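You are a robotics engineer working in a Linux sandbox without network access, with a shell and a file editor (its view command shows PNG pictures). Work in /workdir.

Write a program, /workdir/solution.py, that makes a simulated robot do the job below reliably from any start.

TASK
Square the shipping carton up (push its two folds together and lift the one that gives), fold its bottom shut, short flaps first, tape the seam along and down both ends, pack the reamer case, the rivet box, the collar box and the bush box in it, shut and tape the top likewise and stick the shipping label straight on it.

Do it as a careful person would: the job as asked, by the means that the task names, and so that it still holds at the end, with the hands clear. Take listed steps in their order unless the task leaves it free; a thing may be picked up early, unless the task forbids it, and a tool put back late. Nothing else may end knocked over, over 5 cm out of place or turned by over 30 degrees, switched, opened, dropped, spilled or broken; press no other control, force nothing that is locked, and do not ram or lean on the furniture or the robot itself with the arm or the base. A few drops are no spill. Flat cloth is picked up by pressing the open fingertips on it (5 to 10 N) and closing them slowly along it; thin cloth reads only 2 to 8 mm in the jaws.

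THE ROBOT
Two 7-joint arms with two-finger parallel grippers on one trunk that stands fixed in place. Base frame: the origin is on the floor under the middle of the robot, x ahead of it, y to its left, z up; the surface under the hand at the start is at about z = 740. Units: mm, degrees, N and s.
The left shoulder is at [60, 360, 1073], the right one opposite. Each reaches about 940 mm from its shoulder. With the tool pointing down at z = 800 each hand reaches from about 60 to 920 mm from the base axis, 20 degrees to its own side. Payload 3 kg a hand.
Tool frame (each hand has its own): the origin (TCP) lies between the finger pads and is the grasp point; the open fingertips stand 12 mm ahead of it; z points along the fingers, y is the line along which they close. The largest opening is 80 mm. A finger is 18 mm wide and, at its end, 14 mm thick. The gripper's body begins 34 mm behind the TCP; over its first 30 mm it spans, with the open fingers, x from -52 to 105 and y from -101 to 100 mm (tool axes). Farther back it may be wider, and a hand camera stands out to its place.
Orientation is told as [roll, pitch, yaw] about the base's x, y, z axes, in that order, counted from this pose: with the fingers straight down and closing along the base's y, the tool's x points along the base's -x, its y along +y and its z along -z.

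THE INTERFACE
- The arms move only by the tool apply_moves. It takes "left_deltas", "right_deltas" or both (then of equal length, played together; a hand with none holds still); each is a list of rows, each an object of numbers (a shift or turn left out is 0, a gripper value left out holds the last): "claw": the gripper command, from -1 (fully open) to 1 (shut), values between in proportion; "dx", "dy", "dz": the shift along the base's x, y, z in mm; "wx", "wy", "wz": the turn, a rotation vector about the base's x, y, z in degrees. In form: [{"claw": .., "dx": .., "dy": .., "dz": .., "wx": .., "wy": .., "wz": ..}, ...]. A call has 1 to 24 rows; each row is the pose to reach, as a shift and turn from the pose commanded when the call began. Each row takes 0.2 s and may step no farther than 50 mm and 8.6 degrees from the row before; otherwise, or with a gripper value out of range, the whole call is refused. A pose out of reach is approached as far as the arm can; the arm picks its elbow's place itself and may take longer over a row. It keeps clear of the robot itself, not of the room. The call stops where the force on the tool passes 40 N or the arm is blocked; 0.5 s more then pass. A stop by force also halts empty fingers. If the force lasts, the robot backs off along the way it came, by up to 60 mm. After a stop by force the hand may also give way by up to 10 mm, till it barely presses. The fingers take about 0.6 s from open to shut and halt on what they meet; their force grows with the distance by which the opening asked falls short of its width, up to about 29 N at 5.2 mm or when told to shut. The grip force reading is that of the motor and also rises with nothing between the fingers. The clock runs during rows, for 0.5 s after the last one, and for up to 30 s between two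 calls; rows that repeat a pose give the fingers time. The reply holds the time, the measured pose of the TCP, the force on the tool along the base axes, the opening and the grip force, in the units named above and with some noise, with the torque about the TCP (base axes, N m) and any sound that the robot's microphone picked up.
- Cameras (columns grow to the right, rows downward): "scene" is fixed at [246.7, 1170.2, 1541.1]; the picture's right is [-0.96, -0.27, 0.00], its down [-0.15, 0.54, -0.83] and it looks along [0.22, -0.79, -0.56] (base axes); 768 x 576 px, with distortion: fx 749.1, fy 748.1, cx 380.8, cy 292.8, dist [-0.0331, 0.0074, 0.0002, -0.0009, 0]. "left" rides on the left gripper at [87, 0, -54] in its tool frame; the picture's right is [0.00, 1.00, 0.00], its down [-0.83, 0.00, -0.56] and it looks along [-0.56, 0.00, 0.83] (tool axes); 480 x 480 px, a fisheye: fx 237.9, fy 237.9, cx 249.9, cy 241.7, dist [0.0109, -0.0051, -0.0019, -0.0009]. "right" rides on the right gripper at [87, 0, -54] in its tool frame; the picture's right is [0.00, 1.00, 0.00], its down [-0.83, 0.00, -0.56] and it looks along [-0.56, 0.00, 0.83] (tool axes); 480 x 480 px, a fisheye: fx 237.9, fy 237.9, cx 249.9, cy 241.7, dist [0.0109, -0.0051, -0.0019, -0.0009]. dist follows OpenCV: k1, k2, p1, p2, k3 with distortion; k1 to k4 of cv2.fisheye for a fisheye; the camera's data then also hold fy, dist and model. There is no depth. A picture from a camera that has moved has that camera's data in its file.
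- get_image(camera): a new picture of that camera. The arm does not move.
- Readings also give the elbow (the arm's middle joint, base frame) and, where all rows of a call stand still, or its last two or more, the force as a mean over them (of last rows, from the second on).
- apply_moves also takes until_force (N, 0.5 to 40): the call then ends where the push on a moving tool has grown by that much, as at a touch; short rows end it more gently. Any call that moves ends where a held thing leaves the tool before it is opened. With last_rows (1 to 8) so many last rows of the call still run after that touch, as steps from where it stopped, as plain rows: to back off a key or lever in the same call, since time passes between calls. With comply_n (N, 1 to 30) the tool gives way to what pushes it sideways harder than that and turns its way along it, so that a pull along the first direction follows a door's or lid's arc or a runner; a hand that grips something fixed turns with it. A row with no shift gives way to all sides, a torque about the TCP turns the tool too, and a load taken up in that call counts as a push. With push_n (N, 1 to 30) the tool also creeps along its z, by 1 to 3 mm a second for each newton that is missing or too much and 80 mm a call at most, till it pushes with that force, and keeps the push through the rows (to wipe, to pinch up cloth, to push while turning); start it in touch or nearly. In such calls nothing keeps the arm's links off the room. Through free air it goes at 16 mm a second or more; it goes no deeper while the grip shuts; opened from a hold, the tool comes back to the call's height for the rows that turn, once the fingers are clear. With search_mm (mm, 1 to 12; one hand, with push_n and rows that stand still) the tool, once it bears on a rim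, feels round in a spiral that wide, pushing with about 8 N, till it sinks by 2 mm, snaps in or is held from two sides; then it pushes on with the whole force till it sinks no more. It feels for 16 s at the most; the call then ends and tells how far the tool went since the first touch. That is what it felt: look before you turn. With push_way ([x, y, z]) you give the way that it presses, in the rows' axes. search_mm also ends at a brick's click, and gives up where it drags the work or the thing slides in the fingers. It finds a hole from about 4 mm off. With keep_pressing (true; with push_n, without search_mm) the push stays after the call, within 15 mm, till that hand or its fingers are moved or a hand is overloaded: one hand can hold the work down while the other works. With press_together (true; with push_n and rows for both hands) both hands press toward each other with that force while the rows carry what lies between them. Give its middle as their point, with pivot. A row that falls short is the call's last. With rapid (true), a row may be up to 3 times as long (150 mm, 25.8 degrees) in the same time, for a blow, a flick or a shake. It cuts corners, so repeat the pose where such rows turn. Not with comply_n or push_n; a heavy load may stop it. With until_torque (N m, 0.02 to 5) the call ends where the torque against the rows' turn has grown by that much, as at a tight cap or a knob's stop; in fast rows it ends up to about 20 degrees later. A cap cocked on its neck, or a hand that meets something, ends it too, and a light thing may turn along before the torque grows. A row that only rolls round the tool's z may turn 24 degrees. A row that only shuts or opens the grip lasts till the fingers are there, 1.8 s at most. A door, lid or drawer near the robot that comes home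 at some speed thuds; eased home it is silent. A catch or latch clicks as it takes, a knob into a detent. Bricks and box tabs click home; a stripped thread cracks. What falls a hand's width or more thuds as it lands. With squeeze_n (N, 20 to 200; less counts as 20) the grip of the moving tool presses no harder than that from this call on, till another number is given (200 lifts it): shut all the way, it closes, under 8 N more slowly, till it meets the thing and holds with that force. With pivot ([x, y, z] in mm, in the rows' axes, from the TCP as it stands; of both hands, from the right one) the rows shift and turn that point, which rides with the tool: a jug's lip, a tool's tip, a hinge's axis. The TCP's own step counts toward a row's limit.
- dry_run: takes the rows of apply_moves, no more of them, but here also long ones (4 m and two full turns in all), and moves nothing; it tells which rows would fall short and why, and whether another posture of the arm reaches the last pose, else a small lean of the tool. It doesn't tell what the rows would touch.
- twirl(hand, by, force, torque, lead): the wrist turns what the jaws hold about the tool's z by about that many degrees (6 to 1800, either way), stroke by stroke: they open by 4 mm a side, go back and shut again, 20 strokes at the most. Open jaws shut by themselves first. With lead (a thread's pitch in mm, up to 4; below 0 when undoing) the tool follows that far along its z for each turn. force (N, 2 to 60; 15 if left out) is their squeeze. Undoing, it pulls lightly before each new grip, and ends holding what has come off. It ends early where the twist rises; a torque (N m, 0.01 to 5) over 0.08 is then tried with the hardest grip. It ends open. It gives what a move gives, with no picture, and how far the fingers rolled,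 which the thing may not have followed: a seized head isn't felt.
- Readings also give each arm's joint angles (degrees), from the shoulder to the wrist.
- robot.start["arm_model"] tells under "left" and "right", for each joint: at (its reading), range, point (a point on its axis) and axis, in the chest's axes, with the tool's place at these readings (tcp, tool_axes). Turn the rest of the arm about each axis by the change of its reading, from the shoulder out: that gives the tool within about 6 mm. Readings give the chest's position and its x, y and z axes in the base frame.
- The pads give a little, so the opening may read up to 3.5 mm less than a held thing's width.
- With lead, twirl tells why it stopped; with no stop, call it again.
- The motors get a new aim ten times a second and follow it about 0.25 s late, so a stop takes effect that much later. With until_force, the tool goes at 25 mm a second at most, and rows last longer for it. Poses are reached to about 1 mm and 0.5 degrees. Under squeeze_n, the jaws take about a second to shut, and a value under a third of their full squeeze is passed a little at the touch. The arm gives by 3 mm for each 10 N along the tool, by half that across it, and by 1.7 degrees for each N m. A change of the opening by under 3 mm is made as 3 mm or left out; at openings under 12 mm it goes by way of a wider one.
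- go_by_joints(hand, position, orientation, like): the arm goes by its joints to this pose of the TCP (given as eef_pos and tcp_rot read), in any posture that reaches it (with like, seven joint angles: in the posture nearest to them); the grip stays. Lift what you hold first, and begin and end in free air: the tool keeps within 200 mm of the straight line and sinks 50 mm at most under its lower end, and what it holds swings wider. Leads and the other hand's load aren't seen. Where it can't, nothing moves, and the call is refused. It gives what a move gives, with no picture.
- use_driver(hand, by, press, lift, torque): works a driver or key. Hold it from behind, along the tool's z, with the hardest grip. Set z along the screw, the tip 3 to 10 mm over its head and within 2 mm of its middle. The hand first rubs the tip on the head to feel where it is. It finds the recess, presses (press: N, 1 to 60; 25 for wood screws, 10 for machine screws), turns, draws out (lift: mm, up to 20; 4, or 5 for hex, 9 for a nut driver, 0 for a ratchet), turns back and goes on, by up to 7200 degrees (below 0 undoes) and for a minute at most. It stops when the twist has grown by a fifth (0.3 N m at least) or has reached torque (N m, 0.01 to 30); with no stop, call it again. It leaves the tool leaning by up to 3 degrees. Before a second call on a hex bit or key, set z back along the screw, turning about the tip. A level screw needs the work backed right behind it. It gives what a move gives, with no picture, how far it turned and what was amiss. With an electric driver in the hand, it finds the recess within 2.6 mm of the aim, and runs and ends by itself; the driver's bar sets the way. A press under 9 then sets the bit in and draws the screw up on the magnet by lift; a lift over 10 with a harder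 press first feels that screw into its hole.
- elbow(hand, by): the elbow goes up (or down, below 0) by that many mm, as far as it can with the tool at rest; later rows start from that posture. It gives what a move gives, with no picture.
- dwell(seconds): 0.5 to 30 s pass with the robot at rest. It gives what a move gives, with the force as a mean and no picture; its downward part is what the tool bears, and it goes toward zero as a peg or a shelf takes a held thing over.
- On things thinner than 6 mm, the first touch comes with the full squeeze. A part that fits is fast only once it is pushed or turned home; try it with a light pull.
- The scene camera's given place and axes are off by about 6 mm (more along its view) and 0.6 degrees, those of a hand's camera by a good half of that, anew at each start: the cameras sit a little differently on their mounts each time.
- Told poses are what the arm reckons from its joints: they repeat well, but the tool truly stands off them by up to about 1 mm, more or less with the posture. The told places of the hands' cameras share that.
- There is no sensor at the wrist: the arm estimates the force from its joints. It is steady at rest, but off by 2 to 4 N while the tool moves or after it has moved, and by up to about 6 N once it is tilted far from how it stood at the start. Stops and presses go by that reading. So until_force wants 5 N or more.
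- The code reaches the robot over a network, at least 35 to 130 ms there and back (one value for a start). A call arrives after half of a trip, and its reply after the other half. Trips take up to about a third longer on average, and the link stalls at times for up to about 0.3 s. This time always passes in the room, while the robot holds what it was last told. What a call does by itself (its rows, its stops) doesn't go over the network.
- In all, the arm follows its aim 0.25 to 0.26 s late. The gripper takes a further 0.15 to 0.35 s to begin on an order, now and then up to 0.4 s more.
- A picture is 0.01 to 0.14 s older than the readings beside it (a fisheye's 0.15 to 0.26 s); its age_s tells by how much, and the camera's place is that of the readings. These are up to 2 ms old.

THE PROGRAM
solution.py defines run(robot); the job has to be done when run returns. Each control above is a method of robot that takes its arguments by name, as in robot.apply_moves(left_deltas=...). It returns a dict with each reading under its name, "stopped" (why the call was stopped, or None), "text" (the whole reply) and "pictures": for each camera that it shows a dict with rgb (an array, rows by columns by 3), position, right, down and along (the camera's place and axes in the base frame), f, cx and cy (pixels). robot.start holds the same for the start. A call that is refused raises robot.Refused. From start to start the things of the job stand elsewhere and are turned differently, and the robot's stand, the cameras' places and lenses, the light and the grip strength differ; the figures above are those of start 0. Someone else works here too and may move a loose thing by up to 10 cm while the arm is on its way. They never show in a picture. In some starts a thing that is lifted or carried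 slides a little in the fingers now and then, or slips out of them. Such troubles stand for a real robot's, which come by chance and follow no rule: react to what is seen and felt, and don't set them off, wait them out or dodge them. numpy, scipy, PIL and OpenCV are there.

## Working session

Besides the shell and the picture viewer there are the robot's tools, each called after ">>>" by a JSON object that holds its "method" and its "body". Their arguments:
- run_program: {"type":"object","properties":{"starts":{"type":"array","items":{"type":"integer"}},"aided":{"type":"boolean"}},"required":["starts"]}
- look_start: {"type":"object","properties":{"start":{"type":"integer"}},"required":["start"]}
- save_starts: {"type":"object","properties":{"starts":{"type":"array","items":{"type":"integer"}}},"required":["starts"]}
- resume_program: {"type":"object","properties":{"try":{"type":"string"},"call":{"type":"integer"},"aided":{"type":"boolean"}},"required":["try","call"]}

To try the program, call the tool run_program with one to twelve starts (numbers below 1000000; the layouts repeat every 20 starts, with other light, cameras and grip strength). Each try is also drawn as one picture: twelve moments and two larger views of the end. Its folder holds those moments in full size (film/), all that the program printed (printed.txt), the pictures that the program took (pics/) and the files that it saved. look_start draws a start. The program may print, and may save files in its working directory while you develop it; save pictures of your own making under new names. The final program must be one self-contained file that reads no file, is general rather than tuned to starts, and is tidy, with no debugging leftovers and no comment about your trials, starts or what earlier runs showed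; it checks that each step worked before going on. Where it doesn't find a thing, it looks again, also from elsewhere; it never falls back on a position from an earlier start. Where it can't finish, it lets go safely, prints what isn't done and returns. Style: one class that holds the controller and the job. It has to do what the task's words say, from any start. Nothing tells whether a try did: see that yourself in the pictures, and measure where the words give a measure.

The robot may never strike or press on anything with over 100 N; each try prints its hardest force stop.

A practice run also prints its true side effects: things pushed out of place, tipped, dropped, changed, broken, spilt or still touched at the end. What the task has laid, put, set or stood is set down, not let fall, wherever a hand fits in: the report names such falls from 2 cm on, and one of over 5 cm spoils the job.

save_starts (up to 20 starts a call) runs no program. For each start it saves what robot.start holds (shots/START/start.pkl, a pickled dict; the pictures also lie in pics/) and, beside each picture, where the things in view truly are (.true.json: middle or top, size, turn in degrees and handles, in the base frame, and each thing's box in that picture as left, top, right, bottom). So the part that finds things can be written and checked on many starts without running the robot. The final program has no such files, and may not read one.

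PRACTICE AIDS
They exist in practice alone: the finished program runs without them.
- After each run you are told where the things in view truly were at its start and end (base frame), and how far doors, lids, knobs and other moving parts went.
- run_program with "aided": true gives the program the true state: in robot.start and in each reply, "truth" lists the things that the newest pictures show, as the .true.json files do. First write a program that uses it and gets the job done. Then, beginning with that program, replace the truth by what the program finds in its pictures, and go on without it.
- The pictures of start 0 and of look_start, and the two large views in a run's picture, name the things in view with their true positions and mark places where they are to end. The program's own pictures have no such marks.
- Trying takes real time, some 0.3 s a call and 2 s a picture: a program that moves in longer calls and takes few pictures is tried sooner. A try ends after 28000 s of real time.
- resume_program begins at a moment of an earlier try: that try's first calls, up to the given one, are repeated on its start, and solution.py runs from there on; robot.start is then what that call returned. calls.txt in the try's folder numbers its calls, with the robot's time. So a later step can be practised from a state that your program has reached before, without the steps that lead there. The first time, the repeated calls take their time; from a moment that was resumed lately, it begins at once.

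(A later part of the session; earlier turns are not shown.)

```bash
cd /workdir/src; cat p1_see.py; cat aid.py t.py final.py mk
```

```text
# -------------------------------------------------------------------- pictures

def fisheye(lens, local):
    """Pixels of points given in a camera's frame."""
    off_axis = np.hypot(local[..., 0], local[..., 1]) + 1e-9
    angle = np.arctan2(off_axis, local[..., 2])
    bent = angle * np.polyval([*lens["dist"][::-1], 1], np.minimum(angle, 1.2) ** 2) / off_axis
    return local[..., :2] * bent[..., None] * (lens["f"], lens["fy"]) + (lens["cx"], lens["cy"])


def pixels(view, points):
    return fisheye(view.lens, (np.asarray(points, float) - view.pose[:3, 3]) @ view.pose[:3, :3])


def read(image, where):
    """Values of an image at pixels of any shape; zero outside it."""
    flat = np.asarray(where, np.float32).reshape(-1, 2)
    padded = np.resize(flat, (len(flat) // 512 + 1, 512, 2))
    values = cv2.remap(image, padded, None, cv2.INTER_LINEAR).reshape(-1, *image.shape[2:])
    return values[:len(flat)].reshape(*np.shape(where)[:-1], *image.shape[2:])


def ground(x0, x1, y0, y1, step, z=TABLE):
    """Grid of points on a level plane; rows go along x, columns along y."""
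    x, y = np.meshgrid(np.arange(x0, x1, step), np.arange(y0, y1, step), indexing="ij")
    return np.stack([x, y, np.full(x.shape, z)], -1).astype(float)


def ramp(values, low, high):
    return np.clip((values - low) / (high - low), 0, 1)


def unhidden(lens, shape, opening):
    """One where a hand's camera sees the room, zero on the hand itself and outside the lens."""
    rows, columns = np.indices(shape)
    across = columns - shape[1] / 2
    mask = (np.hypot(columns - lens["cx"], rows - lens["cy"]) < 256) & (rows < 394 - across ** 2 / 950)
    mask = mask.astype(np.float32)
    for side in (-1, 1):
        finger = [(x, side * (opening / 2 + y), z) for x in (-13, 13)
                  for y, z in ((-2, 14), (15, 14), (-2, -36), (36 - opening / 6, -36), (22, -6))]
        outline = fisheye(lens, place(np.linalg.inv(CAMERA), finger))
        cv2.fillConvexPoly(mask, cv2.convexHull(np.round(outline).astype(np.int32)), 0)
    return mask


def make_view(picture, opening):
    """A hand camera's picture with its pose and its log colours: red/green, green/blue, brightness."""
    told = frame(picture["position"], np.stack([picture[axis] for axis in ("right", "down", "along")], 1))
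    lens = {key: picture[key] for key in ("f", "fy", "cx", "cy", "dist")}
    red, green, blue = np.log(picture["rgb"].astype(np.float32) + 4).transpose(2, 0, 1)
    return SimpleNamespace(told=told, pose=told, lens=lens, seen=unhidden(lens, red.shape, opening), slopes={},
                           colours=np.dstack([red - green, green - blue, (red + green + blue) / 3]))


def wood_colour(view):
    """Colour of the table in a view from above; the card on it is a little greener."""
    colours = read(view.colours, pixels(view, ground(380, 620, -450, 450, 5))).reshape(-1, 3)
    colours = colours[(np.abs(colours[:, :2] - (0.22, 0.3)) < 0.2).all(1)]
    redness = colours[:, 0] - 0.6 * colours[:, 1]
    return np.median(colours[redness > np.percentile(redness, 40)], 0)


def classify(colours):
    """Maps from 0 to 1 of what the pixels show, given their colours relative to the table's."""
    u, v, light = colours.transpose(2, 0, 1)
    cool, red = ramp(-u - v, 0.18, 0.38), ramp(u - v, 0.3, 0.5)
    blue, green = ramp(-v, 0.38, 0.5), np.minimum(ramp(-u, 0.25, 0.4), ramp(v, -0.2, -0.1))
    orange = np.minimum(ramp(u, 0.12, 0.26), ramp(v, 0.03, 0.15))
    thing, pale = np.maximum.reduce([cool, red, orange]), cool * (1 - np.maximum(blue, green))
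    greener = cv2.GaussianBlur(0.6 * v - u, (0, 0), 1)
    return {"thing": thing, "red": red, "blue": blue, "green": green, "orange": orange, "pale": pale,
            "white": pale * ramp(light, -0.6, 0), "dark": ramp(-light, 0.5, 1),
            "card": (1 - thing) * ramp(greener, 0.006, 0.03), "wood": (1 - thing) * ramp(-greener, -0.03, -0.006)}


def lookup(values, window, step):
    return lambda points: read(values, (points[..., ::-1] - (window[2], window[0])) / step)


def chart(views, kinds, heights, window, step=2.0, closed=1):
    """Map over the table: +0.5 where the views show one of the kinds at all heights, -0.5 where not."""
    grid = ground(*window, step)
    total = weight = 1e-6
    for view in views:
        image = np.minimum(sum(view.kinds[kind] for kind in kinds), 1) - 0.5
        image = cv2.morphologyEx(image, cv2.MORPH_CLOSE, np.ones((closed, closed)))
        where = [pixels(view, grid + height * Z) for height in heights]
        share = (np.min([read(view.seen, spots) for spots in where], 0)
                 * (300 / np.linalg.norm(grid - view.pose[:3, 3], axis=2)) ** 4)
        total = total + share * np.min([read(image, spots) for spots in where], 0)
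        weight = weight + share
    return lookup(cv2.GaussianBlur((total / (weight + 1e-3)).astype(np.float32), (0, 0), 1.2), window, step)


def covered(outlines, window, step=3.0):
    """Map over the table that is one inside the outlines."""
    values = np.zeros(ground(*window, step).shape[:2], np.float32)
    for outline in outlines:
        cv2.fillConvexPoly(values, np.int32((outline[:, 1::-1] - (window[2], window[0])) / step + 0.5), 1)
    return lookup(values, window, step)


def laid(trials, points):
    """Points of a pattern, laid out at each trial of x, y and yaw."""
    pattern = np.asarray(points, float).view(complex)[:, 0]
    spots = (trials[:, :1] + 1j * trials[:, 1:2]) + np.exp(1j * np.radians(trials[:, 2:3])) * pattern
    return spots[..., None].view(float)


def border(x0, x1, y0, y1, grown=0.0, spacing=12):
    """Points along the sides of a rectangle, moved outward by grown."""
    xs, ys = (np.linspace(a + 4, b - 4, round((b - a) / spacing) + 1) for a, b in ((x0, x1), (y0, y1)))
    return np.array([(x, y) for x in xs for y in (y0 - grown, y1 + grown)]
                    + [(x, y) for y in ys for x in (x0 - grown, x1 + grown)])


def circle(x, y, radius):
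    return np.array([(x + radius * cos(angle), y + radius * sin(angle)) for angle in range(0, 360, 15)])


def search(score, start, reach, step, rounds=4):
    """The best trial and its score on a grid round start, refined in rounds."""
    best, reach, step = (np.array(values, float) for values in (start, reach, step))
    for _ in range(rounds):
        axes = [middle + size * np.arange(-count, count + 1)
                for middle, size, count in zip(best, step, np.ceil(reach / step - 1e-6))]
        trials = np.stack(np.meshgrid(*axes), -1).reshape(-1, len(best))
        scores = np.concatenate([score(part) for part in np.array_split(trials, len(trials) // 2000 + 1)])
        best, reach, step = trials[scores.argmax()], 1.2 * step * (reach > 0), step / 2.5
    return best, scores.max()


def match(terms, window, yaw, yaw_reach, step=5, yaw_step=10, rounds=4):
    """Best x, y, yaw in a window for terms of weight, chart and pattern, and the score there."""
    def score(trials):
        return sum(weight * values(laid(trials, pattern)).mean(1) for weight, values, pattern in terms)

    x0, x1, y0, y1 = window
    return search(score, ((x0 + x1) / 2, (y0 + y1) / 2, yaw), ((x1 - x0) / 2, (y1 - y0) / 2, yaw_reach),
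                  (step, step, yaw_step), rounds)


def around(point, reach):
    return np.array([point[0] - reach, point[0] + reach, point[1] - reach, point[1] + reach])


def widened(window, margin):
    return np.add(window, (-margin, margin, -margin, margin))


def features(view):
    """Rays to the marks that a view shows on the table, their looks and whether they lie on wood."""
    grid = ground(200, 950, -650, 650, 1.25, TABLE + 10)
    where = pixels(view, grid)
    grey = read(view.colours[..., 2], where)
    grey = 128 + 220 * (cv2.GaussianBlur(grey, (0, 0), 0.8) - cv2.GaussianBlur(grey, (0, 0), 12))
    usable = (read(view.seen, where) > 0.99) & (np.linalg.norm(grid - view.pose[:3, 3], axis=2) < 750)
    keys, looks = cv2.SIFT_create(2500, contrastThreshold=0.01).detectAndCompute(
        np.clip(grey, 0, 255).astype(np.uint8), cv2.erode(usable.astype(np.uint8), np.ones((9, 9))))
    spots = np.array([key.pt for key in keys])
    rays = (read(grid.astype(np.float32), spots) - view.pose[:3, 3]) @ view.pose[:3, :3]
    wood = read(cv2.blur(read(view.kinds["wood"], where), (21, 21)), spots) > 0.8
    return rays / np.linalg.norm(rays, axis=1, keepdims=True), looks, wood


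def meet(first, first_rays, second, second_rays):
    """By how many pixels the rays from two camera poses miss each other, and at what height."""
    a, b = first_rays @ first[:3, :3].T, second_rays @ second[:3, :3].T
    normal, base = np.cross(a, b), second[:3, 3] - first[:3, 3]
    size = np.linalg.norm(normal, axis=1) + 1e-9
    along_a, along_b = ((np.cross(base, ray) * normal).sum(1) / size ** 2 for ray in (b, a))
    return 240 * (normal @ base) / size / np.hypot(along_a, along_b), first[2, 3] + along_a * a[:, 2]


def true_mounts(views):
    """Small corrections of the cameras' told poses that make their views agree with each other."""
    pairs = []
    for (one, marks), (other, others) in itertools.combinations([(view, features(view)) for view in views], 2):
        a, b = np.array([(best.queryIdx, best.trainIdx) for best, second
                         in cv2.BFMatcher().knnMatch(marks[1], others[1], 2)
                         if best.distance < 0.85 * second.distance], int).reshape(-1, 2).T
        miss, height = meet(one.told, marks[0][a], other.told, others[0][b])
        fits = (np.abs(miss) < 8) & (np.abs(height - TABLE - 35) < 65)
        pairs.append((one, marks[0][a[fits]], other, others[0][b[fits]], marks[2][a[fits]]))

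    def mounts(values):
        return {hand: frame(3 * part[:3], rot(part[3:], 0.35)) for hand, part in zip(HANDS, values.reshape(2, 6))}

    def misfit(values):
        mount, parts = mounts(values), [1.5 * values]
        for one, rays, other, others, wood in pairs:
            miss, height = meet(one.told @ mount[one.hand], rays, other.told @ mount[other.hand], others)
            parts += [miss, 0.25 * (height[wood] - TABLE)]
        return np.concatenate(parts)

    values = np.zeros(12)
    for scale in (2, 0.8, 0.4):
        values = least_squares(misfit, values, loss="cauchy", f_scale=scale).x
    return mounts(values)


def locate_box(views, name, window, size, taken=(), floor=0.0):
    """Pose of the top of a box that lies with the given size, and how well it fits, up to 1."""
    length, width, height = size
    outline, colour = (-length / 2, length / 2, -width / 2, width / 2), COLOURS[name]
    area, heights = widened(window, 80), (floor + 1, floor + height)
    step = 3 if window[1] - window[0] > 300 else 1.5
    own, thing = (chart(views, kinds, heights, area, step, 5) for kinds in ({"pale", colour}, ["thing"]))
    rim, core = border(*outline, -3), border(*outline, -10, 20)
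    terms = [(0.6, own, rim), (0.4, own, core), (-1, thing, border(*outline, 3)), (-1, covered(taken, area), core)]
    if colour != "pale":
        terms.append((0.3, chart(views, [colour], heights[1:], area, step), rim))
    (x, y, yaw), score = match(terms, window, 0, 85)
    return level(x, y, TABLE + floor + height, yaw), score


def locate_gun(views, window):
    """Pose of the tape gun and how well it fits. Turned over, it shows its side plate instead of its hub."""
    area = widened(window, 250)
    handle, low_handle, hub = (chart(views, ["red"], heights, area) for heights in ((22, 36), (14, 28), (58,)))
    plate, outline = chart(views, ["pale"], [57], area), np.array([(49, 15), (49, -37), (153, -37), (235, 37)])
    right_way = [(0.5, handle, border(-60, 60, -11, 11, -3)), (-0.5, handle, border(-60, 60, -11, 11, 3)),
                 (0.5, hub, circle(131, 25, 33)), (-0.5, hub, circle(131, 25, 41))]
    turned_over = [(0.5, low_handle, border(-60, 35, -11, 11, -3)), (-0.5, low_handle, border(-60, 35, -11, 11, 3)),
                   *((0.5 * side, plate, rim(outline + side * np.array([(4, -4), (4, 4), (-2, 4), (-16, -6)])))
                     for side in (1, -1))]
    found = []
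    for terms, height, roll in ((right_way, 29, 0), (turned_over, 21, 180)):
        (x, y, yaw), score = match(terms, window, 0, 178, 7, 5, 5)
        found.append((level(x, y, TABLE + height, yaw) @ turn(X, roll), score))
    return max(found, key=lambda option: option[1])


def locate_label(views, window, height=75, feeder=0.3):
    """Pose of the label at a height; on its feeder, x points away from the end that stands out."""
    area = widened(window, 110)
    white, dark = (chart(views, [kind], [height], area, 1.5) for kind in ("white", "dark"))
    terms = [(0.8, white, border(-57, 57, -38, 38, -3)), (-0.8, white, border(-57, 57, -38, 38, 3)),
             (feeder, dark, border(-33, 85, -60, 60, -7))]
    (x, y, yaw), score = match(terms, window, 0, 80, 5, 8)
    return level(x, y, TABLE + height, yaw), score


def locate_flat(views, window):
    """Pose of the flat carton; the dark slots between its flaps tell which way round it lies."""
    area = widened(window, 230)
    card, dark = chart(views, ["card"], [7], area, 2.5), chart(views, ["dark"], [10], area, 2.5)
    terms = [(0.5 * side, card, border(-180, 180, -126, 126, -side * grown, 25)) for side in (-1, 1) for grown in (4, 12)]
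    (x, y, yaw), score = match(terms, window, -90, 88, 10, 5, 5)
    slots = [(x, y) for x in range(-34, -25, 2) for y in range(-120, 121, 8) if abs(y) > 58]
    yaw += 180 * dark(laid(np.array([(x, y, yaw), (x, y, yaw + 180)]), slots)).mean(1).argmax()
    return level(x, y, TABLE, yaw) @ shift(-75, 0, 0), score


def locate_leaflet(views, window):
    """Middle of the line on which the leaning leaflet stands."""
    base, face = (chart(views, ["thing"], [height], widened(window, 260), 3) for height in (0, 40))
    along, ends = np.linspace(-200, 200, 21), np.array([-1, 1])
    terms = [(0.6, base, [(5, y) for y in along]), (-0.6, base, [(-5, y) for y in along]),
             (0.2, face, [(29, y) for y in 204 * ends]), (-0.2, face, [(22, y) for y in 217 * ends]),
             (0.2, base, [(6, y) for y in 204 * ends]), (-0.2, base, [(4, y) for y in 217 * ends])]
    (x, y, yaw), score = match(terms, window, 0, 24, 6, 2)
    return level(x, y, TABLE, yaw), score


def table_edges(views, leaflet):
    """The x of the table's near edge and the y of its left edge."""
    grid = ground(120, leaflet[0, 3] - 30, -400, 750, 4)
    top = chart(views, ["thing"], [0], (100, 900, -420, 770), 4)(grid[..., :2]) < 0
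    near = np.argmax(np.cumsum(0.5 - top[:, :180].mean(1))) + 1
    left = np.argmax(np.cumsum(top[near:].mean(0) - 0.5))
    return grid[near, 0, 0], grid[0, left, 1]


def eye(point, tilt, yaw):
    """Tool pose with the camera at point, tilted from straight down toward the direction yaw."""
    axes = rot(Z, yaw) @ rot(Y, 34 - tilt) @ DOWN
    return frame(np.asarray(point, float) - axes @ CAMERA[:3, 3], axes)


def carton_panels(foot, flaps, shear=0.0):
    """Corners of the four walls, down to foot, and of their upper flaps, folded in by the given angles."""
    walls, leaves = [], []
    for (outward, distance, half, hinge), angle in zip(WALLS, flaps):
        across, top = np.cross(Z, outward), distance * outward + hinge * Z
        low, tip = distance * outward + foot * Z, top + 75 * (cos(angle) * Z - sin(angle) * outward)
        walls.append([top - half * across, low - half * across, low + half * across, top + half * across])
        leaves.append([end + side * (half - 3) * across for end, side in ((top, -1), (tip, -1), (tip, 1), (top, 1))])
    panels = np.array(walls + leaves)
    panels[..., 0] += panels[..., 1] * sin(shear)
    return panels


def in_sight(camera, points, panels):
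    """Which points no panel hides from a camera."""
    rays = points - camera
    hidden = np.zeros(len(points), bool)
    for first, second, _, last in panels:
        normal = np.cross(second - first, last - first)
        share = ((first - camera) @ normal) / (rays @ normal + 1e-9)
        within = (camera + share[:, None] * rays - first) @ np.linalg.pinv([second - first, last - first])
        hidden |= ((np.abs(within - 0.5) < 0.5).all(1) & (share > 0)
                   & ((1 - share) * np.linalg.norm(rays, axis=1) > 9))
    return ~hidden


def edge_points(panels, spacing):
    """Points along the free edges of panels, and the direction of the edge at each."""
    points, ways = [], []
    for start, end in zip(panels[:, :3].reshape(-1, 3), panels[:, 1:].reshape(-1, 3)):
        length = np.linalg.norm(end - start)
        count = max(2, round(length / spacing))
        points.append(start + np.outer((np.arange(count) + 0.5) / count, end - start))
        ways.append(np.tile((end - start) / length, (count, 1)))
    return np.concatenate(points), np.concatenate(ways)


def slopes(view, blur):
    """Steps in colour and brightness across the columns and the rows of a view."""
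    image = cv2.GaussianBlur(view.colours * np.float32((2, 2, 1)), (0, 0), blur) * (blur / 3.2)
    return [cv2.Sobel(image, cv2.CV_32F, *order) * view.seen[..., None] for order in ((1, 0), (0, 1))]


def edge_score(views, blur, panels, chosen, spacing=12):
    """Function that tells how well edges show in the views, for trials that shift and turn the panels."""
    points, ways = edge_points(panels[chosen], spacing)
    middle, parts = panels[:4].mean((0, 1)), []
    for view in views:
        shown = in_sight(view.pose[:3, 3], points, panels) & (read(view.seen, pixels(view, points)) > 0.5)
        along = pixels(view, points[shown] + ways[shown]) - pixels(view, points[shown])
        if blur not in view.slopes:
            view.slopes[blur] = slopes(view, blur)
        parts.append((view, points[shown] - middle * (1, 1, 0), along / np.linalg.norm(along, axis=1, keepdims=True)))

    def score(trials):
        total = 0
        for view, spots, along in parts:
            level_part = laid(trials + (*middle[:2], 0), np.ascontiguousarray(spots[:, :2]))
            where = pixels(view, np.dstack([level_part, np.broadcast_to(spots[:, 2], level_part.shape[:2])]))
            right, down = (read(image, where) for image in view.slopes[blur])
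            across = np.linalg.norm(right * along[:, 1:] - down * along[:, :1], axis=2)
            lengthwise = np.linalg.norm(right * along[:, :1] + down * along[:, 1:], axis=2)
            strength = np.maximum(across - lengthwise, 0)
            total = total + (strength / (strength + 0.2)).sum(1)
        return total / (sum(len(spots) for _, spots, _ in parts) + 10)

    return score


def locate_carton(views, guess, foot, expected, reach=110):
    """Pose, flap angles and shear of the squared carton, and how well its edges show."""
    pose, flaps, shear, still = guess, np.array(expected, float), 0.0, np.zeros((1, 3))

    def score(blur, chosen=slice(None), spacing=12):
        return edge_score(views, blur, place(pose, carton_panels(foot, flaps, shear)), chosen, spacing)

    for blur, far, turned, step in ((3, reach, 4 + reach / 5, 7), (1.5, 8, 3, 2), (0.8, 3, 1.5, 1)):
        (x, y, yaw), fit = search(score(blur, spacing=8 * blur), (0, 0, 0), (far, far, turned), (step, step, step / 2), 3)
        pose = frame(pose[:3, 3] + (x, y, 0), rot(Z, yaw) @ pose[:3, :3])
        if blur < 1:
            break
        for index in range(4):
            options = expected[index] + np.arange(-24, 25, 3) if blur > 2 else np.arange(-90, 93, 2)
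            scores = []
            for flaps[index] in options:
                scores.append(score(blur, [4 + index])(still)[0])
            flaps[index] = options[np.argmax(scores - 0.2 * ramp(np.abs(options - expected[index]), 10, 35))]
        options = shear + np.arange(-4, 5) * blur / 1.5
        scores = []
        for shear in options:
            scores.append(score(blur)(still)[0])
        shear = options[np.argmax(scores)]
    return pose, flaps, shear, fit


def taped_share(views, carton):
    """Least share of tape seen on the near and far half of the seam and down each end."""
    across = np.array([-62, -50, -12, -4, 4, 12, 50, 62])
    shares = []
    for end in (1, -1):
        view = max(views, key=lambda view: end * place(np.linalg.inv(carton), view.pose[:3, 3])[0])
        for strip in ([(end * x, 53) for x in range(5, 100, 10)], [(end * 108, z) for z in range(8, 45, 6)]):
            points = place(carton, [[(x, y, z) for y in across] for x, z in strip])
            warmth = read(view.colours, pixels(view, points)) @ (1, 1, 0)
            seam, beside = np.median(warmth[:, 2:6], 1), np.median(warmth[:, [0, 1, 6, 7]], 1)
            shares.append(np.mean(seam - beside > 0.08))
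    return min(shares)


def seen_inside(view, carton, name):
    """Area in square millimetres that shows a box's colour within the carton's walls."""
    points = place(carton, ground(-100, 101, -70, 71, 2, 20).reshape(-1, 3))
    return 4 * read(view.kinds[COLOURS[name]] * view.seen, pixels(view, points)).sum()

import time
np.set_printoptions(precision=1,suppress=True,linewidth=200)
class Dev(Packer):
    TRUTH=True
    def __init__(s,robot):
        s.f=open('log.txt','a'); s.n=0; s.T={}; s.note(robot.start); super().__init__(robot)
    def log(s,*a): print(*a,file=s.f,flush=True)
    def note(s,o):
        if o.get('truth'): s.fresh={t['name'].replace('shipping carton ',''):t for t in o['truth']}; s.T.update(s.fresh)
    def call(s,name,**kw):
        import sys
        o=super().call(name,**kw); s.n+=1; s.note(o); s.last=o
        f=sys._getframe(1)
        while f.f_code.co_name in('call','play','move','one','both','grip','travel','look','pic','release','carry'): f=f.f_back
        if 'left_eef_pos' in o and name!='get_image':
            hs=[h for h in HANDS if h+'_deltas' in kw or kw.get('hand')==h] or HANDS
            s.log(f"#{s.n} t={o['time_s']} {f.f_code.co_name}",*[f"{h[0].upper()} {np.round(o[h+'_eef_pos']).astype(int)} {np.round(o[h+'_tcp_rot']).astype(int)} F{np.round(o[h+'_ft_force']).astype(int)} M{o[h+'_torque']} o{o[h+'_opening']:.0f} Q{np.round(o[h+'_joint angles']).astype(int)}" for h in hs],o['stopped'] or '',
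              *[f'{k}: {v}' for k,v in o.items() if not any(k.startswith(p) for p in('left_','right_','chest','time_s','stopped','text','truth','pictures','right joints','left joints'))])
        return o
    def pic(s,c='scene'):
        o=s.call('get_image',camera=c); out=[]
        for t in o.get('truth') or []:
            n=t['name']
            if n=='shipping carton': out.insert(0,f"carton {t['centre']} yaw {t['yaw']} tilt {t['tilt']}")
            elif n=='shipping label' and t['centre'][2]!=815: out.insert(0,f"LABEL {t['centre']} yaw {t['yaw']} tilt {t['tilt']} z {t['foot_top_z']}")
            elif 'now' in t: out.append(''.join(w[0] for w in n.split()[2:]).replace('bbf','Bb').replace('btf','Bt').replace('bw','Bw')+f"={t['now']:.1f}")
        s.log(f'#{s.n} PIC',c,' '.join(sorted(out))); return o
    def tf(s,n,dz=0,dyaw=0,key='centre'):
        t=s.T[n]; p=t[key] if key=='centre' else t[key][0]
        return level(p[0],p[1],p[2]+dz,t['yaw']+dyaw)
    def restore(s):
        import pickle,base64; s.__dict__.update(pickle.loads(base64.b64decode(STATE)))
    def save(s):
        import pickle
        pickle.dump({k:v for k,v in s.__dict__.items() if k in('mount','wood','boxes','sizes','gun','gun_home','label','carton','flaps','spot','near_edge','left_edge','leaflet','tumbled','foot')},open(f'state_{s.n:04}.pkl','wb'))
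    def look(s,*hands):
        import pickle,sys
        V=[]
        for h in hands:
            v,=super().look(h); V.append(v); tag=getattr(s,'tag',None) or sys._getframe(1).f_code.co_name
            pickle.dump(dict(hand=h,tag=tag,picture=s.last['pictures'][h],truth=s.last.get('truth'),opening=s.opening(h),tool=s.pose(h),mount=s.mount[h],wood=s.wood[h],carton=s.carton,boxes=dict(s.boxes),gun=s.gun,label=s.label,n=s.n),open(f'v_{s.n:03}_{tag}_{h}.pkl','wb'))
        return V
    def snap(s,tag,*hands):
        s.tag=tag; s.look(*hands); s.tag=None
    def err(s,F,n,key='centre',d=0,per=360):
        r=f"{n} {F[:3,3]} {yaw_of(F):.1f} fit {s.fits}"
        if n in getattr(s,'fresh',{}):
            t=s.fresh[n]; p=t[key] if key=='centre' else t[key][0]; r+=f" err {F[:2,3]-p[:2]} {wrap(yaw_of(F)-t.get('yaw',0)-d,per):.1f} tilt {t.get('tilt')}"
        s.log('    SEEN',r)
    def seek(s,name,locate,*a):
        s.fits=[]
        def l(*b):
            r=locate(*b); s.fits.append(round(float(r[1]),2)); return r
        try: return super().seek(name,l,*a)
        except Trouble: s.log('    NOT FOUND',name,s.fits); raise
    def find_box(s,name,*a,**k): super().find_box(name,*a,**k); s.err(s.boxes[name],name,per=180)
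    def find_gun(s,*a): super().find_gun(*a); s.err(s.gun,'red tape gun','handles')
    def find_label(s,*a): super().find_label(*a); s.err(s.label,'shipping label',d=90)
    def find_flat(s,*a): super().find_flat(*a); s.err(s.carton,'shipping carton')
    def survey(s):
        super().survey(); s.log('    SURVEY spot',s.spot,'edges',s.near_edge,s.left_edge,'leaflet',s.leaflet[:2,3])
    def find_carton(s,flaps):
        before=s.carton; s.fresh={}; s.T={k:v for k,v in s.T.items() if 'wall' not in k and 'flap' not in k and k!='shipping carton'}
        try: r=super().find_carton(flaps)
        finally: s.log('    CARTON',*[f"{p[:2,3]} yaw {math.degrees(math.atan2(-p[0,1],p[1,1])):.1f} moved {apart(p,before)[0]:.0f} flaps {fl.astype(int)} shear {sh:.0f} fit {fit:.2f};" for p,fl,sh,fit in LAST],s.truth_carton(LAST[-1][0]) if LAST else ''); LAST.clear()
        if flaps==CLOSED: s.log('    TAPE',taped_share(r.views,s.carton))
        return r
    def truth_carton(s,p):
        T=s.T; r=''
        for a,b in (('shipping carton','back wall'),('left wall','right wall')):
            if a in T and b in T: r=f"err {p[:2,3]-(np.array(T[a]['centre'][:2])+T[b]['centre'][:2])/2}"; break
        return r+' '+' '.join(sorted(''.join(w[0] for w in n.split()).replace('bbf','Bb').replace('btf','Bt').replace('bw','Bw')+f"={t['now']:.0f}" for n,t in T.items() if 'now' in t and ('flap' in n or n=='left wall')))
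    def let_go(s):
        import sys; s.log('MISHAP',sys.exc_info()[1]); s.save(); s.pic('scene'); s.snap('mishap',*HANDS); super().let_go()
    def attempt(s,step,*a):
        s.log('STEP',getattr(step,'__name__',None) or step.args,f'#{s.n}'); s.save(); return super().attempt(step,*a)
LAST=[]
_locate_carton=locate_carton
def locate_carton(*a):
    r=_locate_carton(*a); LAST.append(r); return r
def dev(job):
    def run(robot):
        s=Dev(robot)
        try: job(s)
        except Trouble as e:
            s.log('TROUBLE',e,s.now['text'][:0]); s.pic('scene'); s.pic('left'); s.pic('right')
        except Exception:
            import traceback; s.log(traceback.format_exc())
    return run
@dev
def run(s):
    s.work(); s.pic('scene')


def run(robot):
    Packer(robot).work()
#!/bin/bash
cd /workdir/src; cat p[1-4]*.py aid.py ${1:-t.py} > ../solution.py; python3 -m py_compile ../solution.py
```

```bash
cd /workdir; ls; ls tries 2>/dev/null | tail -8; cat lg ctx sm; cat dev/kin2.py; cat dev/st.py dev/ed.py
```

```text
__pycache__
ctx
dev
lg
pics
runs
shots
sm
solution.py
src
src_047
start0
#!/bin/bash
d=$(ls -d /workdir/runs/${1}* | tail -1); sed 's/M\[[^]]*\]//g; s/Q\[[^]]*\]//g; s/  */ /g; s/\[ /[/g' $d/log.txt | cut -c1-${2:-230}
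#!/bin/bash
# ctx RUN before after width : lines round each MISHAP
./lg $1 ${4:-190} | grep -v "let_go\| PIC " | grep -B${2:-4} -A${3:-3} "^MISHAP\|^TROUBLE\|Traceback"
#!/bin/bash
# short summary of runs: steps, mishaps, carton sightings
for d in /workdir/runs/${1}*; do echo "== $(basename $d) $(grep -oE ' t=[0-9]+' $d/log.txt | tail -1) $(cat $d/printed.txt | tr '\n' '|' | cut -c1-${3:-400})"; grep -E "${2:-MISHAP|NOT FOUND|Traceback|Error}" $d/log.txt | sed 's/M\[[^]]*\]//g; s/Q\[[^]]*\]//g; s/  */ /g; s/\[ /[/g' | cut -c1-${4:-200}; done
from d4 import *
Rot=Rotation
class Arm:
    def __init__(s,h):
        st=pickle.load(open('/workdir/shots/16/start.pkl','rb')); m=st['arm_model'][h]
        s.at=np.array(m['at']); s.rng=np.array(m['range']); s.P=np.array(m['point'])+[0,0,1073]; s.A=np.array(m['axis']); s.A/=np.linalg.norm(s.A,axis=1)[:,None]
        s.T0=frame(np.array(m['tcp'])+[0,0,1073],Rot.from_matrix(np.array(m['tool_axes']).T).as_matrix())
    def fk(s,q):
        T=np.eye(4); P=[];A=[]
        for i in range(7):
            P.append(place(T,s.P[i])); A.append(T[:3,:3]@s.A[i]); R=rot(s.A[i],q[i]-s.at[i]); T=T@frame(s.P[i]-R@s.P[i],R)
        return T@s.T0,np.array(P),np.array(A)
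    def ik(s,G,like,n=60,q=None):
        like=np.array(like,float); q=like.copy() if q is None else q
        for it in range(n):
            T,P,A=s.fk(q); d,w=gap(T,G); e=np.r_[d/300,np.radians(w)]
            J=np.vstack([np.cross(A,T[:3,3]-P).T/300,A.T]); Ji=J.T@np.linalg.inv(J@J.T+1e-4*np.eye(6))
            dq=Ji@e+(np.eye(7)-Ji@J)@np.radians(like-q)*.3*(it<n-8)
            dq*=min(1,.2/(np.abs(dq).max()+1e-9)); q=np.clip(q+np.degrees(dq),s.rng[:,0],s.rng[:,1])
        T,P,A=s.fk(q); d,w=gap(T,G)
        return q,np.linalg.norm(d)+np.linalg.norm(w),P
# usage: st.py RUN N 'body'  -> src/r.py
import sys,glob,pickle,base64
f=[f for f in sorted(glob.glob(f'/workdir/runs/{sys.argv[1]}/state_*.pkl')) if int(f[-8:-4])<=int(sys.argv[2])][-1]; print(f)
open('/workdir/src/r.py','w').write(f"STATE={base64.b64encode(open(f,'rb').read())!r}\n@dev\ndef run(s):\n    s.restore(); s.n={sys.argv[2]}\n    {sys.argv[3]}\n")
import os; os.system('/workdir/src/mk r.py')
import os
os.chdir('/workdir/src')
def sub(f,a,b):
    s=open(f).read(); assert s.count(a)==1,(f,a,s.count(a)); open(f,'w').write(s.replace(a,b))
def cut(f,a,b,new):
    s=open(f).read(); i=s.index(a); j=s.index(b,i) if b else len(s); open(f,'w').write(s[:i]+new+s[j:])
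H,S,M,V,P,A='p1_head.py','p1_see.py','p2_motion.py','p3_vision.py','p4_job.py','aid.py'
```

```bash
cd /workdir; ls runs | tail -12; for r in 051_start34 051_start23 051_start33 051_start38; do echo == $r; grep -n -E "STEP|MISHAP" runs/$r/log.txt | cut -c1-150; done
```

```text
046_start32
046_start37
047_start24
047_start37
048_start23
048_start37
049_start37
050_start37
051_start23
051_start33
051_start34
051_start38
== 051_start34
1:STEP survey #0
13:STEP square #9
37:MISHAP the fingers did not close on the bush box
112:STEP stand_up #107
117:MISHAP a pose is out of reach
139:STEP swing_round #136
150:STEP spread #147
158:STEP fold #155
176:STEP tape #173
210:MISHAP stopped in row 4 (right hand): the held thing left the tool
232:MISHAP the tape gun cannot be found
254:MISHAP the tape gun cannot be found
277:MISHAP the tape gun cannot be found
== 051_start23
1:STEP survey #0
13:STEP square #9
50:MISHAP stopped in row 3 (left hand): the force on the tool passed its limit at 40 N (the readings are from after the stop)
96:STEP stand_up #91
107:STEP swing_round #102
118:STEP spread #113
126:STEP fold #121
144:STEP tape #139
190:STEP stow_gun #185
193:STEP lay_down #187
205:STEP set_upright #198
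212:MISHAP a pose is out of reach
235:STEP spread #229
243:STEP ('bush box',) #237
258:STEP ('collar box',) #252
313:MISHAP there is no room to grasp the collar box
339:MISHAP a pose is out of reach
354:MISHAP a pose is out of reach
369:MISHAP a pose is out of reach
== 051_start33
1:STEP survey #0
13:STEP square #9
38:MISHAP stopped in row 3 (left hand): the held thing left the tool
94:STEP stand_up #89
99:MISHAP a pose is out of reach
121:STEP swing_round #118
132:STEP spread #129
140:STEP fold #137
158:STEP tape #155
204:MISHAP the tape does not run along the seam and down both ends
268:STEP stow_gun #269
271:STEP lay_down #271
283:STEP set_upright #282
290:MISHAP a pose is out of reach
313:STEP spread #313
322:STEP ('bush box',) #322
340:STEP ('collar box',) #341
351:MISHAP stopped in row 3 (left hand): the held thing left the tool
381:STEP ('reamer case',) #384
395:STEP ('rivet box',) #398
402:MISHAP a pose is out of reach
423:MISHAP a pose is out of reach
454:STEP fold #464
472:STEP tape #482
482:MISHAP stopped in row 17 (right hand): the force on the tool passed its limit at 43 N (the readings are from after the stop)
559:MISHAP stopped in row 9 (right hand): the held thing left the tool
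575:STEP stick_label #594
602:STEP stow_gun #622
605:STEP stand_by #624
607:MISHAP it found no way there; nothing moved
== 051_start38
1:STEP survey #0
13:STEP square #9
39:MISHAP stopped in row 6 (left hand): the held thing left the tool
61:MISHAP stopped in row 3 (left hand): the held thing left the tool
129:STEP stand_up #123
140:STEP swing_round #134
151:STEP spread #145
159:STEP fold #153
177:STEP tape #171
223:STEP stow_gun #217
226:STEP lay_down #219
238:STEP set_upright #230
252:MISHAP the carton cannot be found
275:STEP spread #271
283:STEP ('bush box',) #279
298:STEP ('collar box',) #294
314:STEP ('reamer case',) #311
328:STEP ('rivet box',) #325
347:STEP fold #347
365:STEP tape #365
411:STEP stick_label #411
438:STEP stow_gun #439
441:STEP stand_by #441
```

```bash
cd /workdir; f(){ sed -n "$2" runs/$1/log.txt | sed 's/M\[[^]]*\]//g; s/  */ /g; s/\[ /[/g' | cut -c1-260; echo; }; f 051_start34 112,138p; f 051_start23 193,234p; f 051_start38 238,256p
```

```text
STEP stand_up #107
#108 t=207.6 stand_by L [480 409 1060] [0 0 -90] F[2 -1 1] o60 Q[-128 36 126 141 -31 66 -72] R [480 -271 1060] [0 0 90] F[0 1 -1] o60 Q[40 -22 -27 141 -11 59 -69] 
#109 t=213.2 go_by_joints L [480 409 1060] [0 0 -90] F[0 0 0] o60 Q[28 -25 -32 142 -15 60 -85] 
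#110 t=218.3 tip_over L [470 204 844] [55 -30 -126] F[0 1 2] o60 Q[107 -71 -117 163 -5 -32 -144] R [468 -102 845] [-55 -30 125] F[3 3 -2] o60 Q[-75 -41 111 153 150 65 -192] 
#111 t=219.3 tip_over L [469 193 846] [55 -30 -126] F[-1 1 2] o60 Q[109 -71 -117 163 -4 -33 -143] R [467 -81 845] [-55 -30 125] F[2 0 -2] o60 Q[-74 -41 112 151 152 62 -190] left hand out of reach, approached as far as the arm can: row 2 (row 2: joint 6 at its 
MISHAP a pose is out of reach
#112 PIC scene Bb=0.0 Bt=0.0 Bw=90.0 carton [469.0, 53.0, 742.0] yaw -90.0 tilt 0 fbf=0.0 lbf=0.0 ltf=0.0 lw=90.0 rbf=0.0 rtf=0.1 rw=90.0
#115 t=221.3 let_go L [469 193 846] [55 -30 -126] F[-2 0 2] o80 Q[109 -71 -117 163 -4 -33 -144] 
#116 t=222.7 let_go L [444 229 870] [55 -30 -126] F[1 -2 0] o80 Q[96 -66 -113 170 -6 -27 -142] 
#117 t=224.1 let_go R [467 -81 845] [-55 -30 125] F[2 2 -2] o80 Q[-74 -41 112 151 152 62 -190] 
#118 t=225.7 let_go R [442 -116 870] [-55 -30 125] F[2 1 -2] o80 Q[-65 -34 101 159 147 62 -193] 
#119 t=229.4 let_go L [480 409 1060] [0 0 -50] F[1 -1 0] o80 Q[30 -25 -35 142 -16 60 -44] 
#120 t=231.4 go_by_joints L [480 409 1060] [0 0 -50] F[0 0 1] o80 Q[-8 -21 2 142 0 58 -57] 
#121 t=235.0 let_go R [481 -271 1059] [0 0 50] F[1 2 -1] o80 Q[-60 -47 62 138 42 73 -71] 
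#122 t=237.8 go_by_joints R [480 -271 1060] [0 0 50] F[0 1 0] o80 Q[10 -20 1 141 1 58 -39] 
#123 t=241.4 find_carton L [595 176 1018] [0 -18 -135] F[3 1 2] o80 Q[9 11 6 111 16 68 -128] R [345 -73 1019] [0 -18 45] F[1 1 0] o80 Q[27 -30 21 161 19 31 -13] 
 CARTON [470.5 52.5] yaw -90.9 moved 1 flaps [-2 -4 0 0] shear 0 fit 0.38; err [1.5 -0.5] Bb=0 Bt=0 ftf=0 lbf=0 ltf=0 lw=90 rbf=0 rtf=0
#126 t=246.0 stand_by L [480 409 1060] [0 0 -90] F[0 -1 0] o60 Q[-4 -21 -2 142 -1 58 -96] R [480 -271 1060] [0 0 90] F[0 1 -1] o60 Q[20 -20 -8 141 -3 58 -76] 
#127 t=252.8 tip_over L [471 205 845] [55 -30 -126] F[-1 0 1] o60 Q[90 -90 -122 146 -136 13 -35] R [467 -101 844] [-55 -30 124] F[2 2 -2] o60 Q[-71 -47 110 154 153 68 -186] 
#128 t=253.9 tip_over L [471 185 844] [55 -30 -126] F[-1 -1 1] o60 Q[93 -92 -121 145 -140 16 -30] R [467 -80 844] [-55 -30 124] F[1 0 -2] o60 Q[-70 -47 111 152 154 65 -185] 
#129 t=256.1 tip_over L [472 175 844] [54 -30 -126] F[0 8 1] o60 Q[95 -91 -120 144 -143 16 -24] R [467 -71 845] [-54 -30 124] F[2 -9 -4] o60 Q[-69 -47 111 150 155 63 -184] 
#130 t=260.1 tip_over L [503 192 878] [-55 -30 -55] F[1 12 -1] o60 Q[111 -80 -105 124 -25 66 -43] R [503 -55 877] [55 -30 54] F[1 -9 -1] o60 Q[-112 -47 123 115 84 103 -98] 
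#131 t=261.5 tip_over L [502 192 868] [-55 -30 -55] F[1 12 0] o60 Q[111 -80 -106 124 -26 66 -43] R [503 -54 868] [55 -30 54] F[2 -9 1] o60 Q[-112 -48 123 114 84 103 -99] 
#132 t=263.1 tip_over L [501 222 868] [-55 -30 -54] F[1 -2 0] o60 Q[108 -80 -106 123 -26 69 -45] R [502 -84 868] [55 -30 54] F[1 5 -2] o60 Q[-114 -48 122 116 82 104 -101] 
#133 t=264.1 tip_over L [501 252 918] [-55 -30 -54] F[2 0 -2] o60 Q[102 -77 -100 124 -22 74 -44] R [502 -114 918] [55 -30 54] F[2 3 -3] o60 Q[-112 -42 116 118 77 107 -100] 
#134 t=267.8 find_carton L [600 193 1067] [0 -18 -135] F[1 -1 0] o60 Q[124 -67 -81 104 -48 91 -84] R [350 -56 1067] [0 -18 45] F[1 1 0] o60 Q[-29 -76 61 149 72 80 -48] 
 CARTON [478.2 70.3] yaw -91.4 moved 3 flaps [4 4 4 4] shear 0 fit 0.44; err [2.2 0.8] Bb=0 fbf=0 lbf=0 ltf=0 lw=88 rbf=0

STEP lay_down #187
#188 t=423.6 stand_by L [480 386 1060] [0 0 -90] F[-1 0 -1] o60 Q[6 -22 -10 143 -4 59 -91] R [481 -292 1059] [0 0 90] F[0 0 0] o60 Q[29 -21 -18 142 -8 59 -75] stops so far: 1, the hardest at 40 N
#189 t=428.7 tip_over L [520 172 882] [55 -30 -125] F[-2 0 0] o60 Q[74 16 -58 148 129 53 -204] R [524 -74 883] [-55 -30 126] F[2 -1 1] o60 Q[-78 -42 109 144 143 61 -185] stops so far: 1, the hardest at 40 N
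#190 t=429.7 tip_over L [520 152 882] [55 -30 -125] F[-2 1 -2] o60 Q[75 17 -56 147 131 52 -204] R [524 -54 882] [-55 -30 126] F[2 -1 1] o60 Q[-77 -42 110 142 144 59 -184] stops so far: 1, the hardest at 40 N
#191 t=432.0 tip_over L [520 142 882] [55 -30 -124] F[0 8 -1] o60 Q[76 17 -55 147 133 50 -204] R [524 -44 882] [-55 -30 126] F[1 -10 1] o60 Q[-76 -43 110 141 144 58 -183] stops so far: 1, the hardest at 40 N
#192 t=436.0 tip_over L [562 140 859] [-55 -30 -55] F[1 11 0] o60 Q[45 46 -44 105 72 101 -101] R [563 -47 859] [54 -30 55] F[2 -14 -1] o60 Q[-122 -54 128 101 86 104 -95] stops so far: 1, the hardest at 40 N
#193 t=437.5 tip_over L [563 140 851] [-55 -30 -54] F[2 11 4] o60 Q[44 47 -43 104 73 100 -101] R [563 -48 850] [54 -30 55] F[2 -16 1] o60 Q[-122 -55 129 100 86 104 -96] stops so far: 1, the hardest at 40 N
#194 t=439.1 tip_over L [562 169 850] [-55 -30 -54] F[0 1 0] o60 Q[43 48 -45 105 71 102 -104] R [562 -76 850] [54 -30 55] F[4 -4 0] o60 Q[-123 -55 127 102 85 106 -98] stops so far: 1, the hardest at 40 N
#195 t=440.2 tip_over L [562 200 900] [-55 -30 -54] F[0 2 0] o60 Q[42 42 -48 106 66 105 -102] R [562 -106 900] [54 -30 55] F[2 -5 -1] o60 Q[-123 -49 124 105 80 108 -98] stops so far: 1, the hardest at 40 N
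#196 t=443.8 find_carton L [670 171 1049] [0 -18 -135] F[-1 1 1] o60 Q[54 34 -54 87 40 87 -141] R [421 -78 1049] [0 -18 45] F[0 1 1] o60 Q[-38 -62 66 144 70 69 -55] stops so far: 1, the hardest at 40 N
 CARTON [544.8 50.2] yaw -0.5 moved 4 flaps [78 82 66 86] shear 1 fit 0.36; err [3.3 3.7] Bb=90 Bt=0 fbf=90 ftf=1 lbf=90 rbf=90 rtf=0
 TAPE 0.1
STEP set_upright #198
#199 t=448.2 stand_by L [480 387 1060] [0 0 -90] F[1 1 2] o60 Q[49 -33 -48 142 -27 64 -72] R [480 -294 1060] [0 0 90] F[0 0 1] o60 Q[-58 -43 59 139 38 71 -112] stops so far: 1, the hardest at 40 N
#200 t=449.6 go_by_joints L [480 387 1060] [0 0 -90] F[-1 1 1] o60 Q[29 -25 -31 142 -14 60 -82] stops so far: 1, the hardest at 40 N
#201 t=452.9 go_by_joints R [480 -294 1060] [0 0 90] F[-1 0 0] o60 Q[30 -22 -20 142 -8 59 -75] stops so far: 1, the hardest at 40 N
#202 t=458.1 tip_over L [519 173 849] [55 -30 -126] F[-2 2 -2] o60 Q[115 -73 -113 155 4 -30 -146] R [518 -73 849] [-55 -30 125] F[2 -2 1] o60 Q[-80 -46 114 143 149 63 -185] stops so far: 1, the hardest at 40 N
#203 t=459.9 tip_over L [520 154 849] [54 -30 -126] F[0 1 0] o60 Q[119 -73 -113 153 4 -32 -145] R [517 -52 849] [-55 -30 125] F[2 -1 1] o60 Q[-79 -47 115 141 150 61 -184] stops so far: 1, the hardest at 40 N
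#204 t=461.9 tip_over L [518 149 851] [54 -30 -126] F[-1 1 1] o60 Q[120 -72 -114 153 2 -33 -142] R [518 -45 850] [-55 -30 125] F[1 -2 2] o60 Q[-78 -47 115 141 150 60 -184] left hand out of reach, approached as far as the arm can: row 3 (row 3: joint 6 at its e
MISHAP a pose is out of reach
#205 PIC scene Bb=90.1 Bt=0.4 Bw=91.4 carton [541.0, 126.0, 849.0] yaw -90.0 tilt 91 fbf=90.2 ftf=1.3 ltf=0.1 rbf=89.9 rtf=0.1 rw=88.6
#208 t=463.9 let_go L [518 149 851] [54 -30 -126] F[-1 0 0] o80 Q[120 -72 -114 153 2 -33 -142] stops so far: 1, the hardest at 40 N
#209 t=465.4 let_go L [494 185 876] [54 -30 -126] F[-1 2 0] o80 Q[110 -67 -110 161 1 -30 -140] stops so far: 1, the hardest at 40 N
#210 t=467.0 let_go R [518 -45 850] [-55 -30 125] F[2 -1 1] o80 Q[-78 -47 115 141 150 60 -183] stops so far: 1, the hardest at 40 N
#211 t=468.5 let_go R [492 -81 874] [-55 -30 125] F[2 -1 1] o80 Q[-72 -41 107 149 147 61 -186] stops so far: 1, the hardest at 40 N
#212 t=472.1 let_go L [479 387 1060] [0 0 -50] F[0 0 1] o80 Q[8 -22 -11 143 -5 59 -50] stops so far: 1, the hardest at 40 N
#213 t=473.2 go_by_joints L [480 387 1060] [0 0 -50] F[-2 0 0] o80 Q[0 -21 -3 143 -1 59 -53] stops so far: 1, the hardest at 40 N
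#214 t=476.9 let_go R [480 -294 1060] [0 0 50] F[0 0 0] o80 Q[-62 -48 62 139 42 74 -75] stops so far: 1, the hardest at 40 N
#215 t=479.8 go_by_joints R [479 -293 1060] [0 0 50] F[-1 0 1] o80 Q[9 -21 0 142 0 58 -40] stops so far: 1, the hardest at 40 N
#216 t=483.4 find_carton L [669 175 1048] [0 -18 -135] F[-1 1 0] o80 Q[10 22 2 90 15 78 -127] R [420 -74 1048] [0 -18 45] F[0 1 1] o80 Q[22 -22 16 150 14 34 -17] stops so far: 1, the hardest at 40 N
 CARTON [544.7 50.5] yaw -0.8 moved 0 flaps [80 82 66 86] shear 0 fit 0.37; err [3.7 1.5] Bb=90 Bt=0 fbf=90 ftf=1 ltf=0 lw=89 rbf=90 rtf=0
 TAPE 0.1
#219 t=488.2 stand_by L [480 386 1060] [0 0 -90] F[-1 0 1] o60 Q[1 -21 -5 143 -2 58 -92] R [480 -294 1060] [0 0 90] F[-1 1 1] o60 Q[17 -21 -8 142 -3 59 -78] stops so far: 1, the hardest at 40 N
#220 t=491.4 tip_over L [520 174 850] [55 -30 -126] F[-1 1 -2] o60 Q[57 19 -42 147 129 56 -209] R [517 -72 850] [-55 -30 124] F[2 -1 2] o60 Q[76 26 -46 141 145 50 -204] stops so far: 1, the hardest at 40 N
#221 t=492.4 tip_over L [519 154 850] [55 -30 -126] F[-1 0 0] o60 Q[59 20 -41 146 132 54 -208] R [516 -52 850] [-55 -30 124] F[2 -2 1] o60 Q[77 27 -44 139 147 48 -203] stops so far: 1, the hardest at 40 N
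#222 t=494.6 tip_over L [519 144 849] [54 -30 -126] F[-1 12 1] o60 Q[60 20 -40 145 133 53 -208] R [517 -42 849] [-54 -30 124] F[1 -11 3] o60 Q[77 27 -44 138 148 47 -203] stops so far: 1, the hardest at 40 N
#223 t=498.7 tip_over L [527 140 830] [-54 -30 -55] F[-1 11 1] o60 Q[41 42 -36 112 69 93 -104] R [528 -47 830] [54 -30 55] F[2 -14 0] o60 Q[48 44 -34 108 76 90 -98] stops so far: 1, the hardest at 40 N
#224 t=500.1 tip_over L [527 140 821] [-54 -30 -55] F[1 14 1] o60 Q[40 43 -35 111 69 92 -104] R [528 -48 821] [54 -30 55] F[2 -14 0] o60 Q[48 45 -34 107 76 90 -98] stops so far: 1, the hardest at 40 N
#225 t=501.8 tip_over L [526 170 821] [-55 -30 -54] F[0 2 0] o60 Q[38 43 -36 112 67 93 -106] R [526 -76 821] [54 -30 55] F[2 -4 -2] o60 Q[47 45 -36 109 75 91 -100] stops so far: 1, the hardest at 40 N
#226 t=502.8 tip_over L [527 199 871] [-55 -30 -54] F[0 1 1] o60 Q[39 37 -40 114 63 97 -105] R [526 -107 871] [54 -30 55] F[2 -5 -1] o60 Q[48 38 -40 113 70 94 -99] stops so far: 1, the hardest at 40 N
#227 t=506.7 find_carton L [649 172 994] [0 -18 -135] F[0 0 1] o60 Q[48 28 -41 98 33 75 -139] R [400 -78 994] [0 -18 45] F[0 0 0] o60 Q[48 -18 -9 157 -2 23 -4] stops so far: 1, the hardest at 40 N
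 CARTON [524.6 47.6] yaw 0.3 moved 1 flaps [2 2 4 4] shear -1 fit 0.43; err [1.1 2.1] Bb=90 Bt=0 ftf=1 lbf=90 ltf=0 lw=89 rbf=90 rtf=0

STEP set_upright #230
#231 t=472.0 stand_by L [480 372 1060] [0 0 -90] F[0 -2 0] o60 Q[48 -31 -46 142 -24 63 -72] R [480 -308 1060] [0 0 90] F[0 1 1] o60 Q[54 -29 -43 142 -22 62 -65] 
#232 t=473.2 go_by_joints L [480 372 1060] [0 0 -90] F[-1 -2 -1] o60 Q[30 -25 -29 143 -14 60 -81] 
#233 t=474.7 go_by_joints R [480 -308 1060] [0 0 90] F[0 -1 2] o60 Q[29 -22 -21 142 -9 59 -75] 
#234 t=479.8 tip_over L [530 157 849] [55 -30 -127] F[2 -1 1] o60 Q[119 -74 -112 152 6 -30 -147] R [523 -90 849] [-55 -30 124] F[-1 -1 3] o60 Q[-83 -44 114 144 148 63 -187] 
#235 t=480.7 tip_over L [529 137 849] [55 -30 -127] F[2 -1 0] o60 Q[122 -74 -112 151 6 -33 -146] R [524 -69 850] [-55 -30 124] F[0 -1 0] o60 Q[-82 -45 115 142 149 61 -186] 
#236 t=482.2 tip_over L [528 129 850] [55 -30 -127] F[1 4 1] o60 Q[124 -74 -112 151 5 -33 -144] R [524 -59 850] [-55 -30 124] F[-1 -5 2] o60 Q[-81 -45 116 141 150 59 -185] left hand out of reach, approached as far as the arm can: row 5 (row 5: joint 6 at its e
#237 t=486.2 tip_over L [530 127 833] [-55 -30 -54] F[-1 3 2] o60 Q[145 -49 -132 116 22 59 -76] R [531 -61 830] [55 -30 55] F[-3 -7 1] o60 Q[-121 -53 130 107 85 102 -100] 
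#238 t=487.6 tip_over L [530 127 824] [-55 -30 -54] F[0 3 3] o60 Q[144 -51 -131 116 20 58 -75] R [532 -61 821] [55 -30 55] F[-3 -8 2] o60 Q[-121 -54 130 107 86 102 -100] 
#239 t=489.1 tip_over L [530 159 823] [-55 -30 -54] F[-2 -2 -1] o60 Q[141 -51 -132 116 18 60 -77] R [532 -93 822] [55 -30 55] F[-3 0 -1] o60 Q[-122 -54 129 108 84 103 -103] 
#240 t=490.1 tip_over L [530 190 872] [-55 -30 -54] F[0 -2 0] o60 Q[135 -44 -129 118 20 66 -77] R [531 -123 870] [55 -30 55] F[-4 -4 0] o60 Q[-122 -49 124 111 79 106 -103] 
#241 t=493.8 find_carton L [653 161 995] [0 -19 -135] F[0 -2 0] o60 Q[146 -38 -121 97 -16 71 -107] R [405 -95 994] [0 -18 45] F[0 0 1] o60 Q[-36 -63 72 151 77 65 -59] 
#244 t=498.2 find_carton L [528 221 983] [0 -12 -90] F[-1 -2 -1] o60 Q[117 15 -105 137 35 51 -101] R [530 -155 981] [0 -11 90] F[0 1 1] o60 Q[-72 -40 86 131 58 65 -108] 
 CARTON [527.8 65.1] yaw -21.9 moved 33 flaps [10 8 -6 2] shear -2 fit 0.24; [507.1 6.4] yaw -20.6 moved 34 flaps [6 10 -4 2] shear 0 fit 0.23; err [-47.9 -24.6] Bb=90 Bt=1 fbf=90 ftf=1 lbf=90 lw=88 rbf=90 rtf=0
MISHAP the carton cannot be found
#247 PIC scene Bb=90.1 Bt=0.6 Bw=91.8 carton [558.0, 108.0, 849.0] yaw -92.0 tilt 92 fbf=90.2 ftf=1.3 rtf=0.1 rw=88.2
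#250 t=502.7 let_go L [528 221 984] [0 -12 -90] F[-1 -2 -1] o80 Q[117 15 -105 137 35 51 -101] 
#251 t=504.1 let_go L [528 230 1032] [0 -12 -90] F[1 0 1] o80 Q[122 22 -114 134 37 61 -103] 
#252 t=505.4 let_go R [530 -155 981] [0 -11 90] F[-1 0 1] o80 Q[-71 -40 86 131 58 65 -108] 
```

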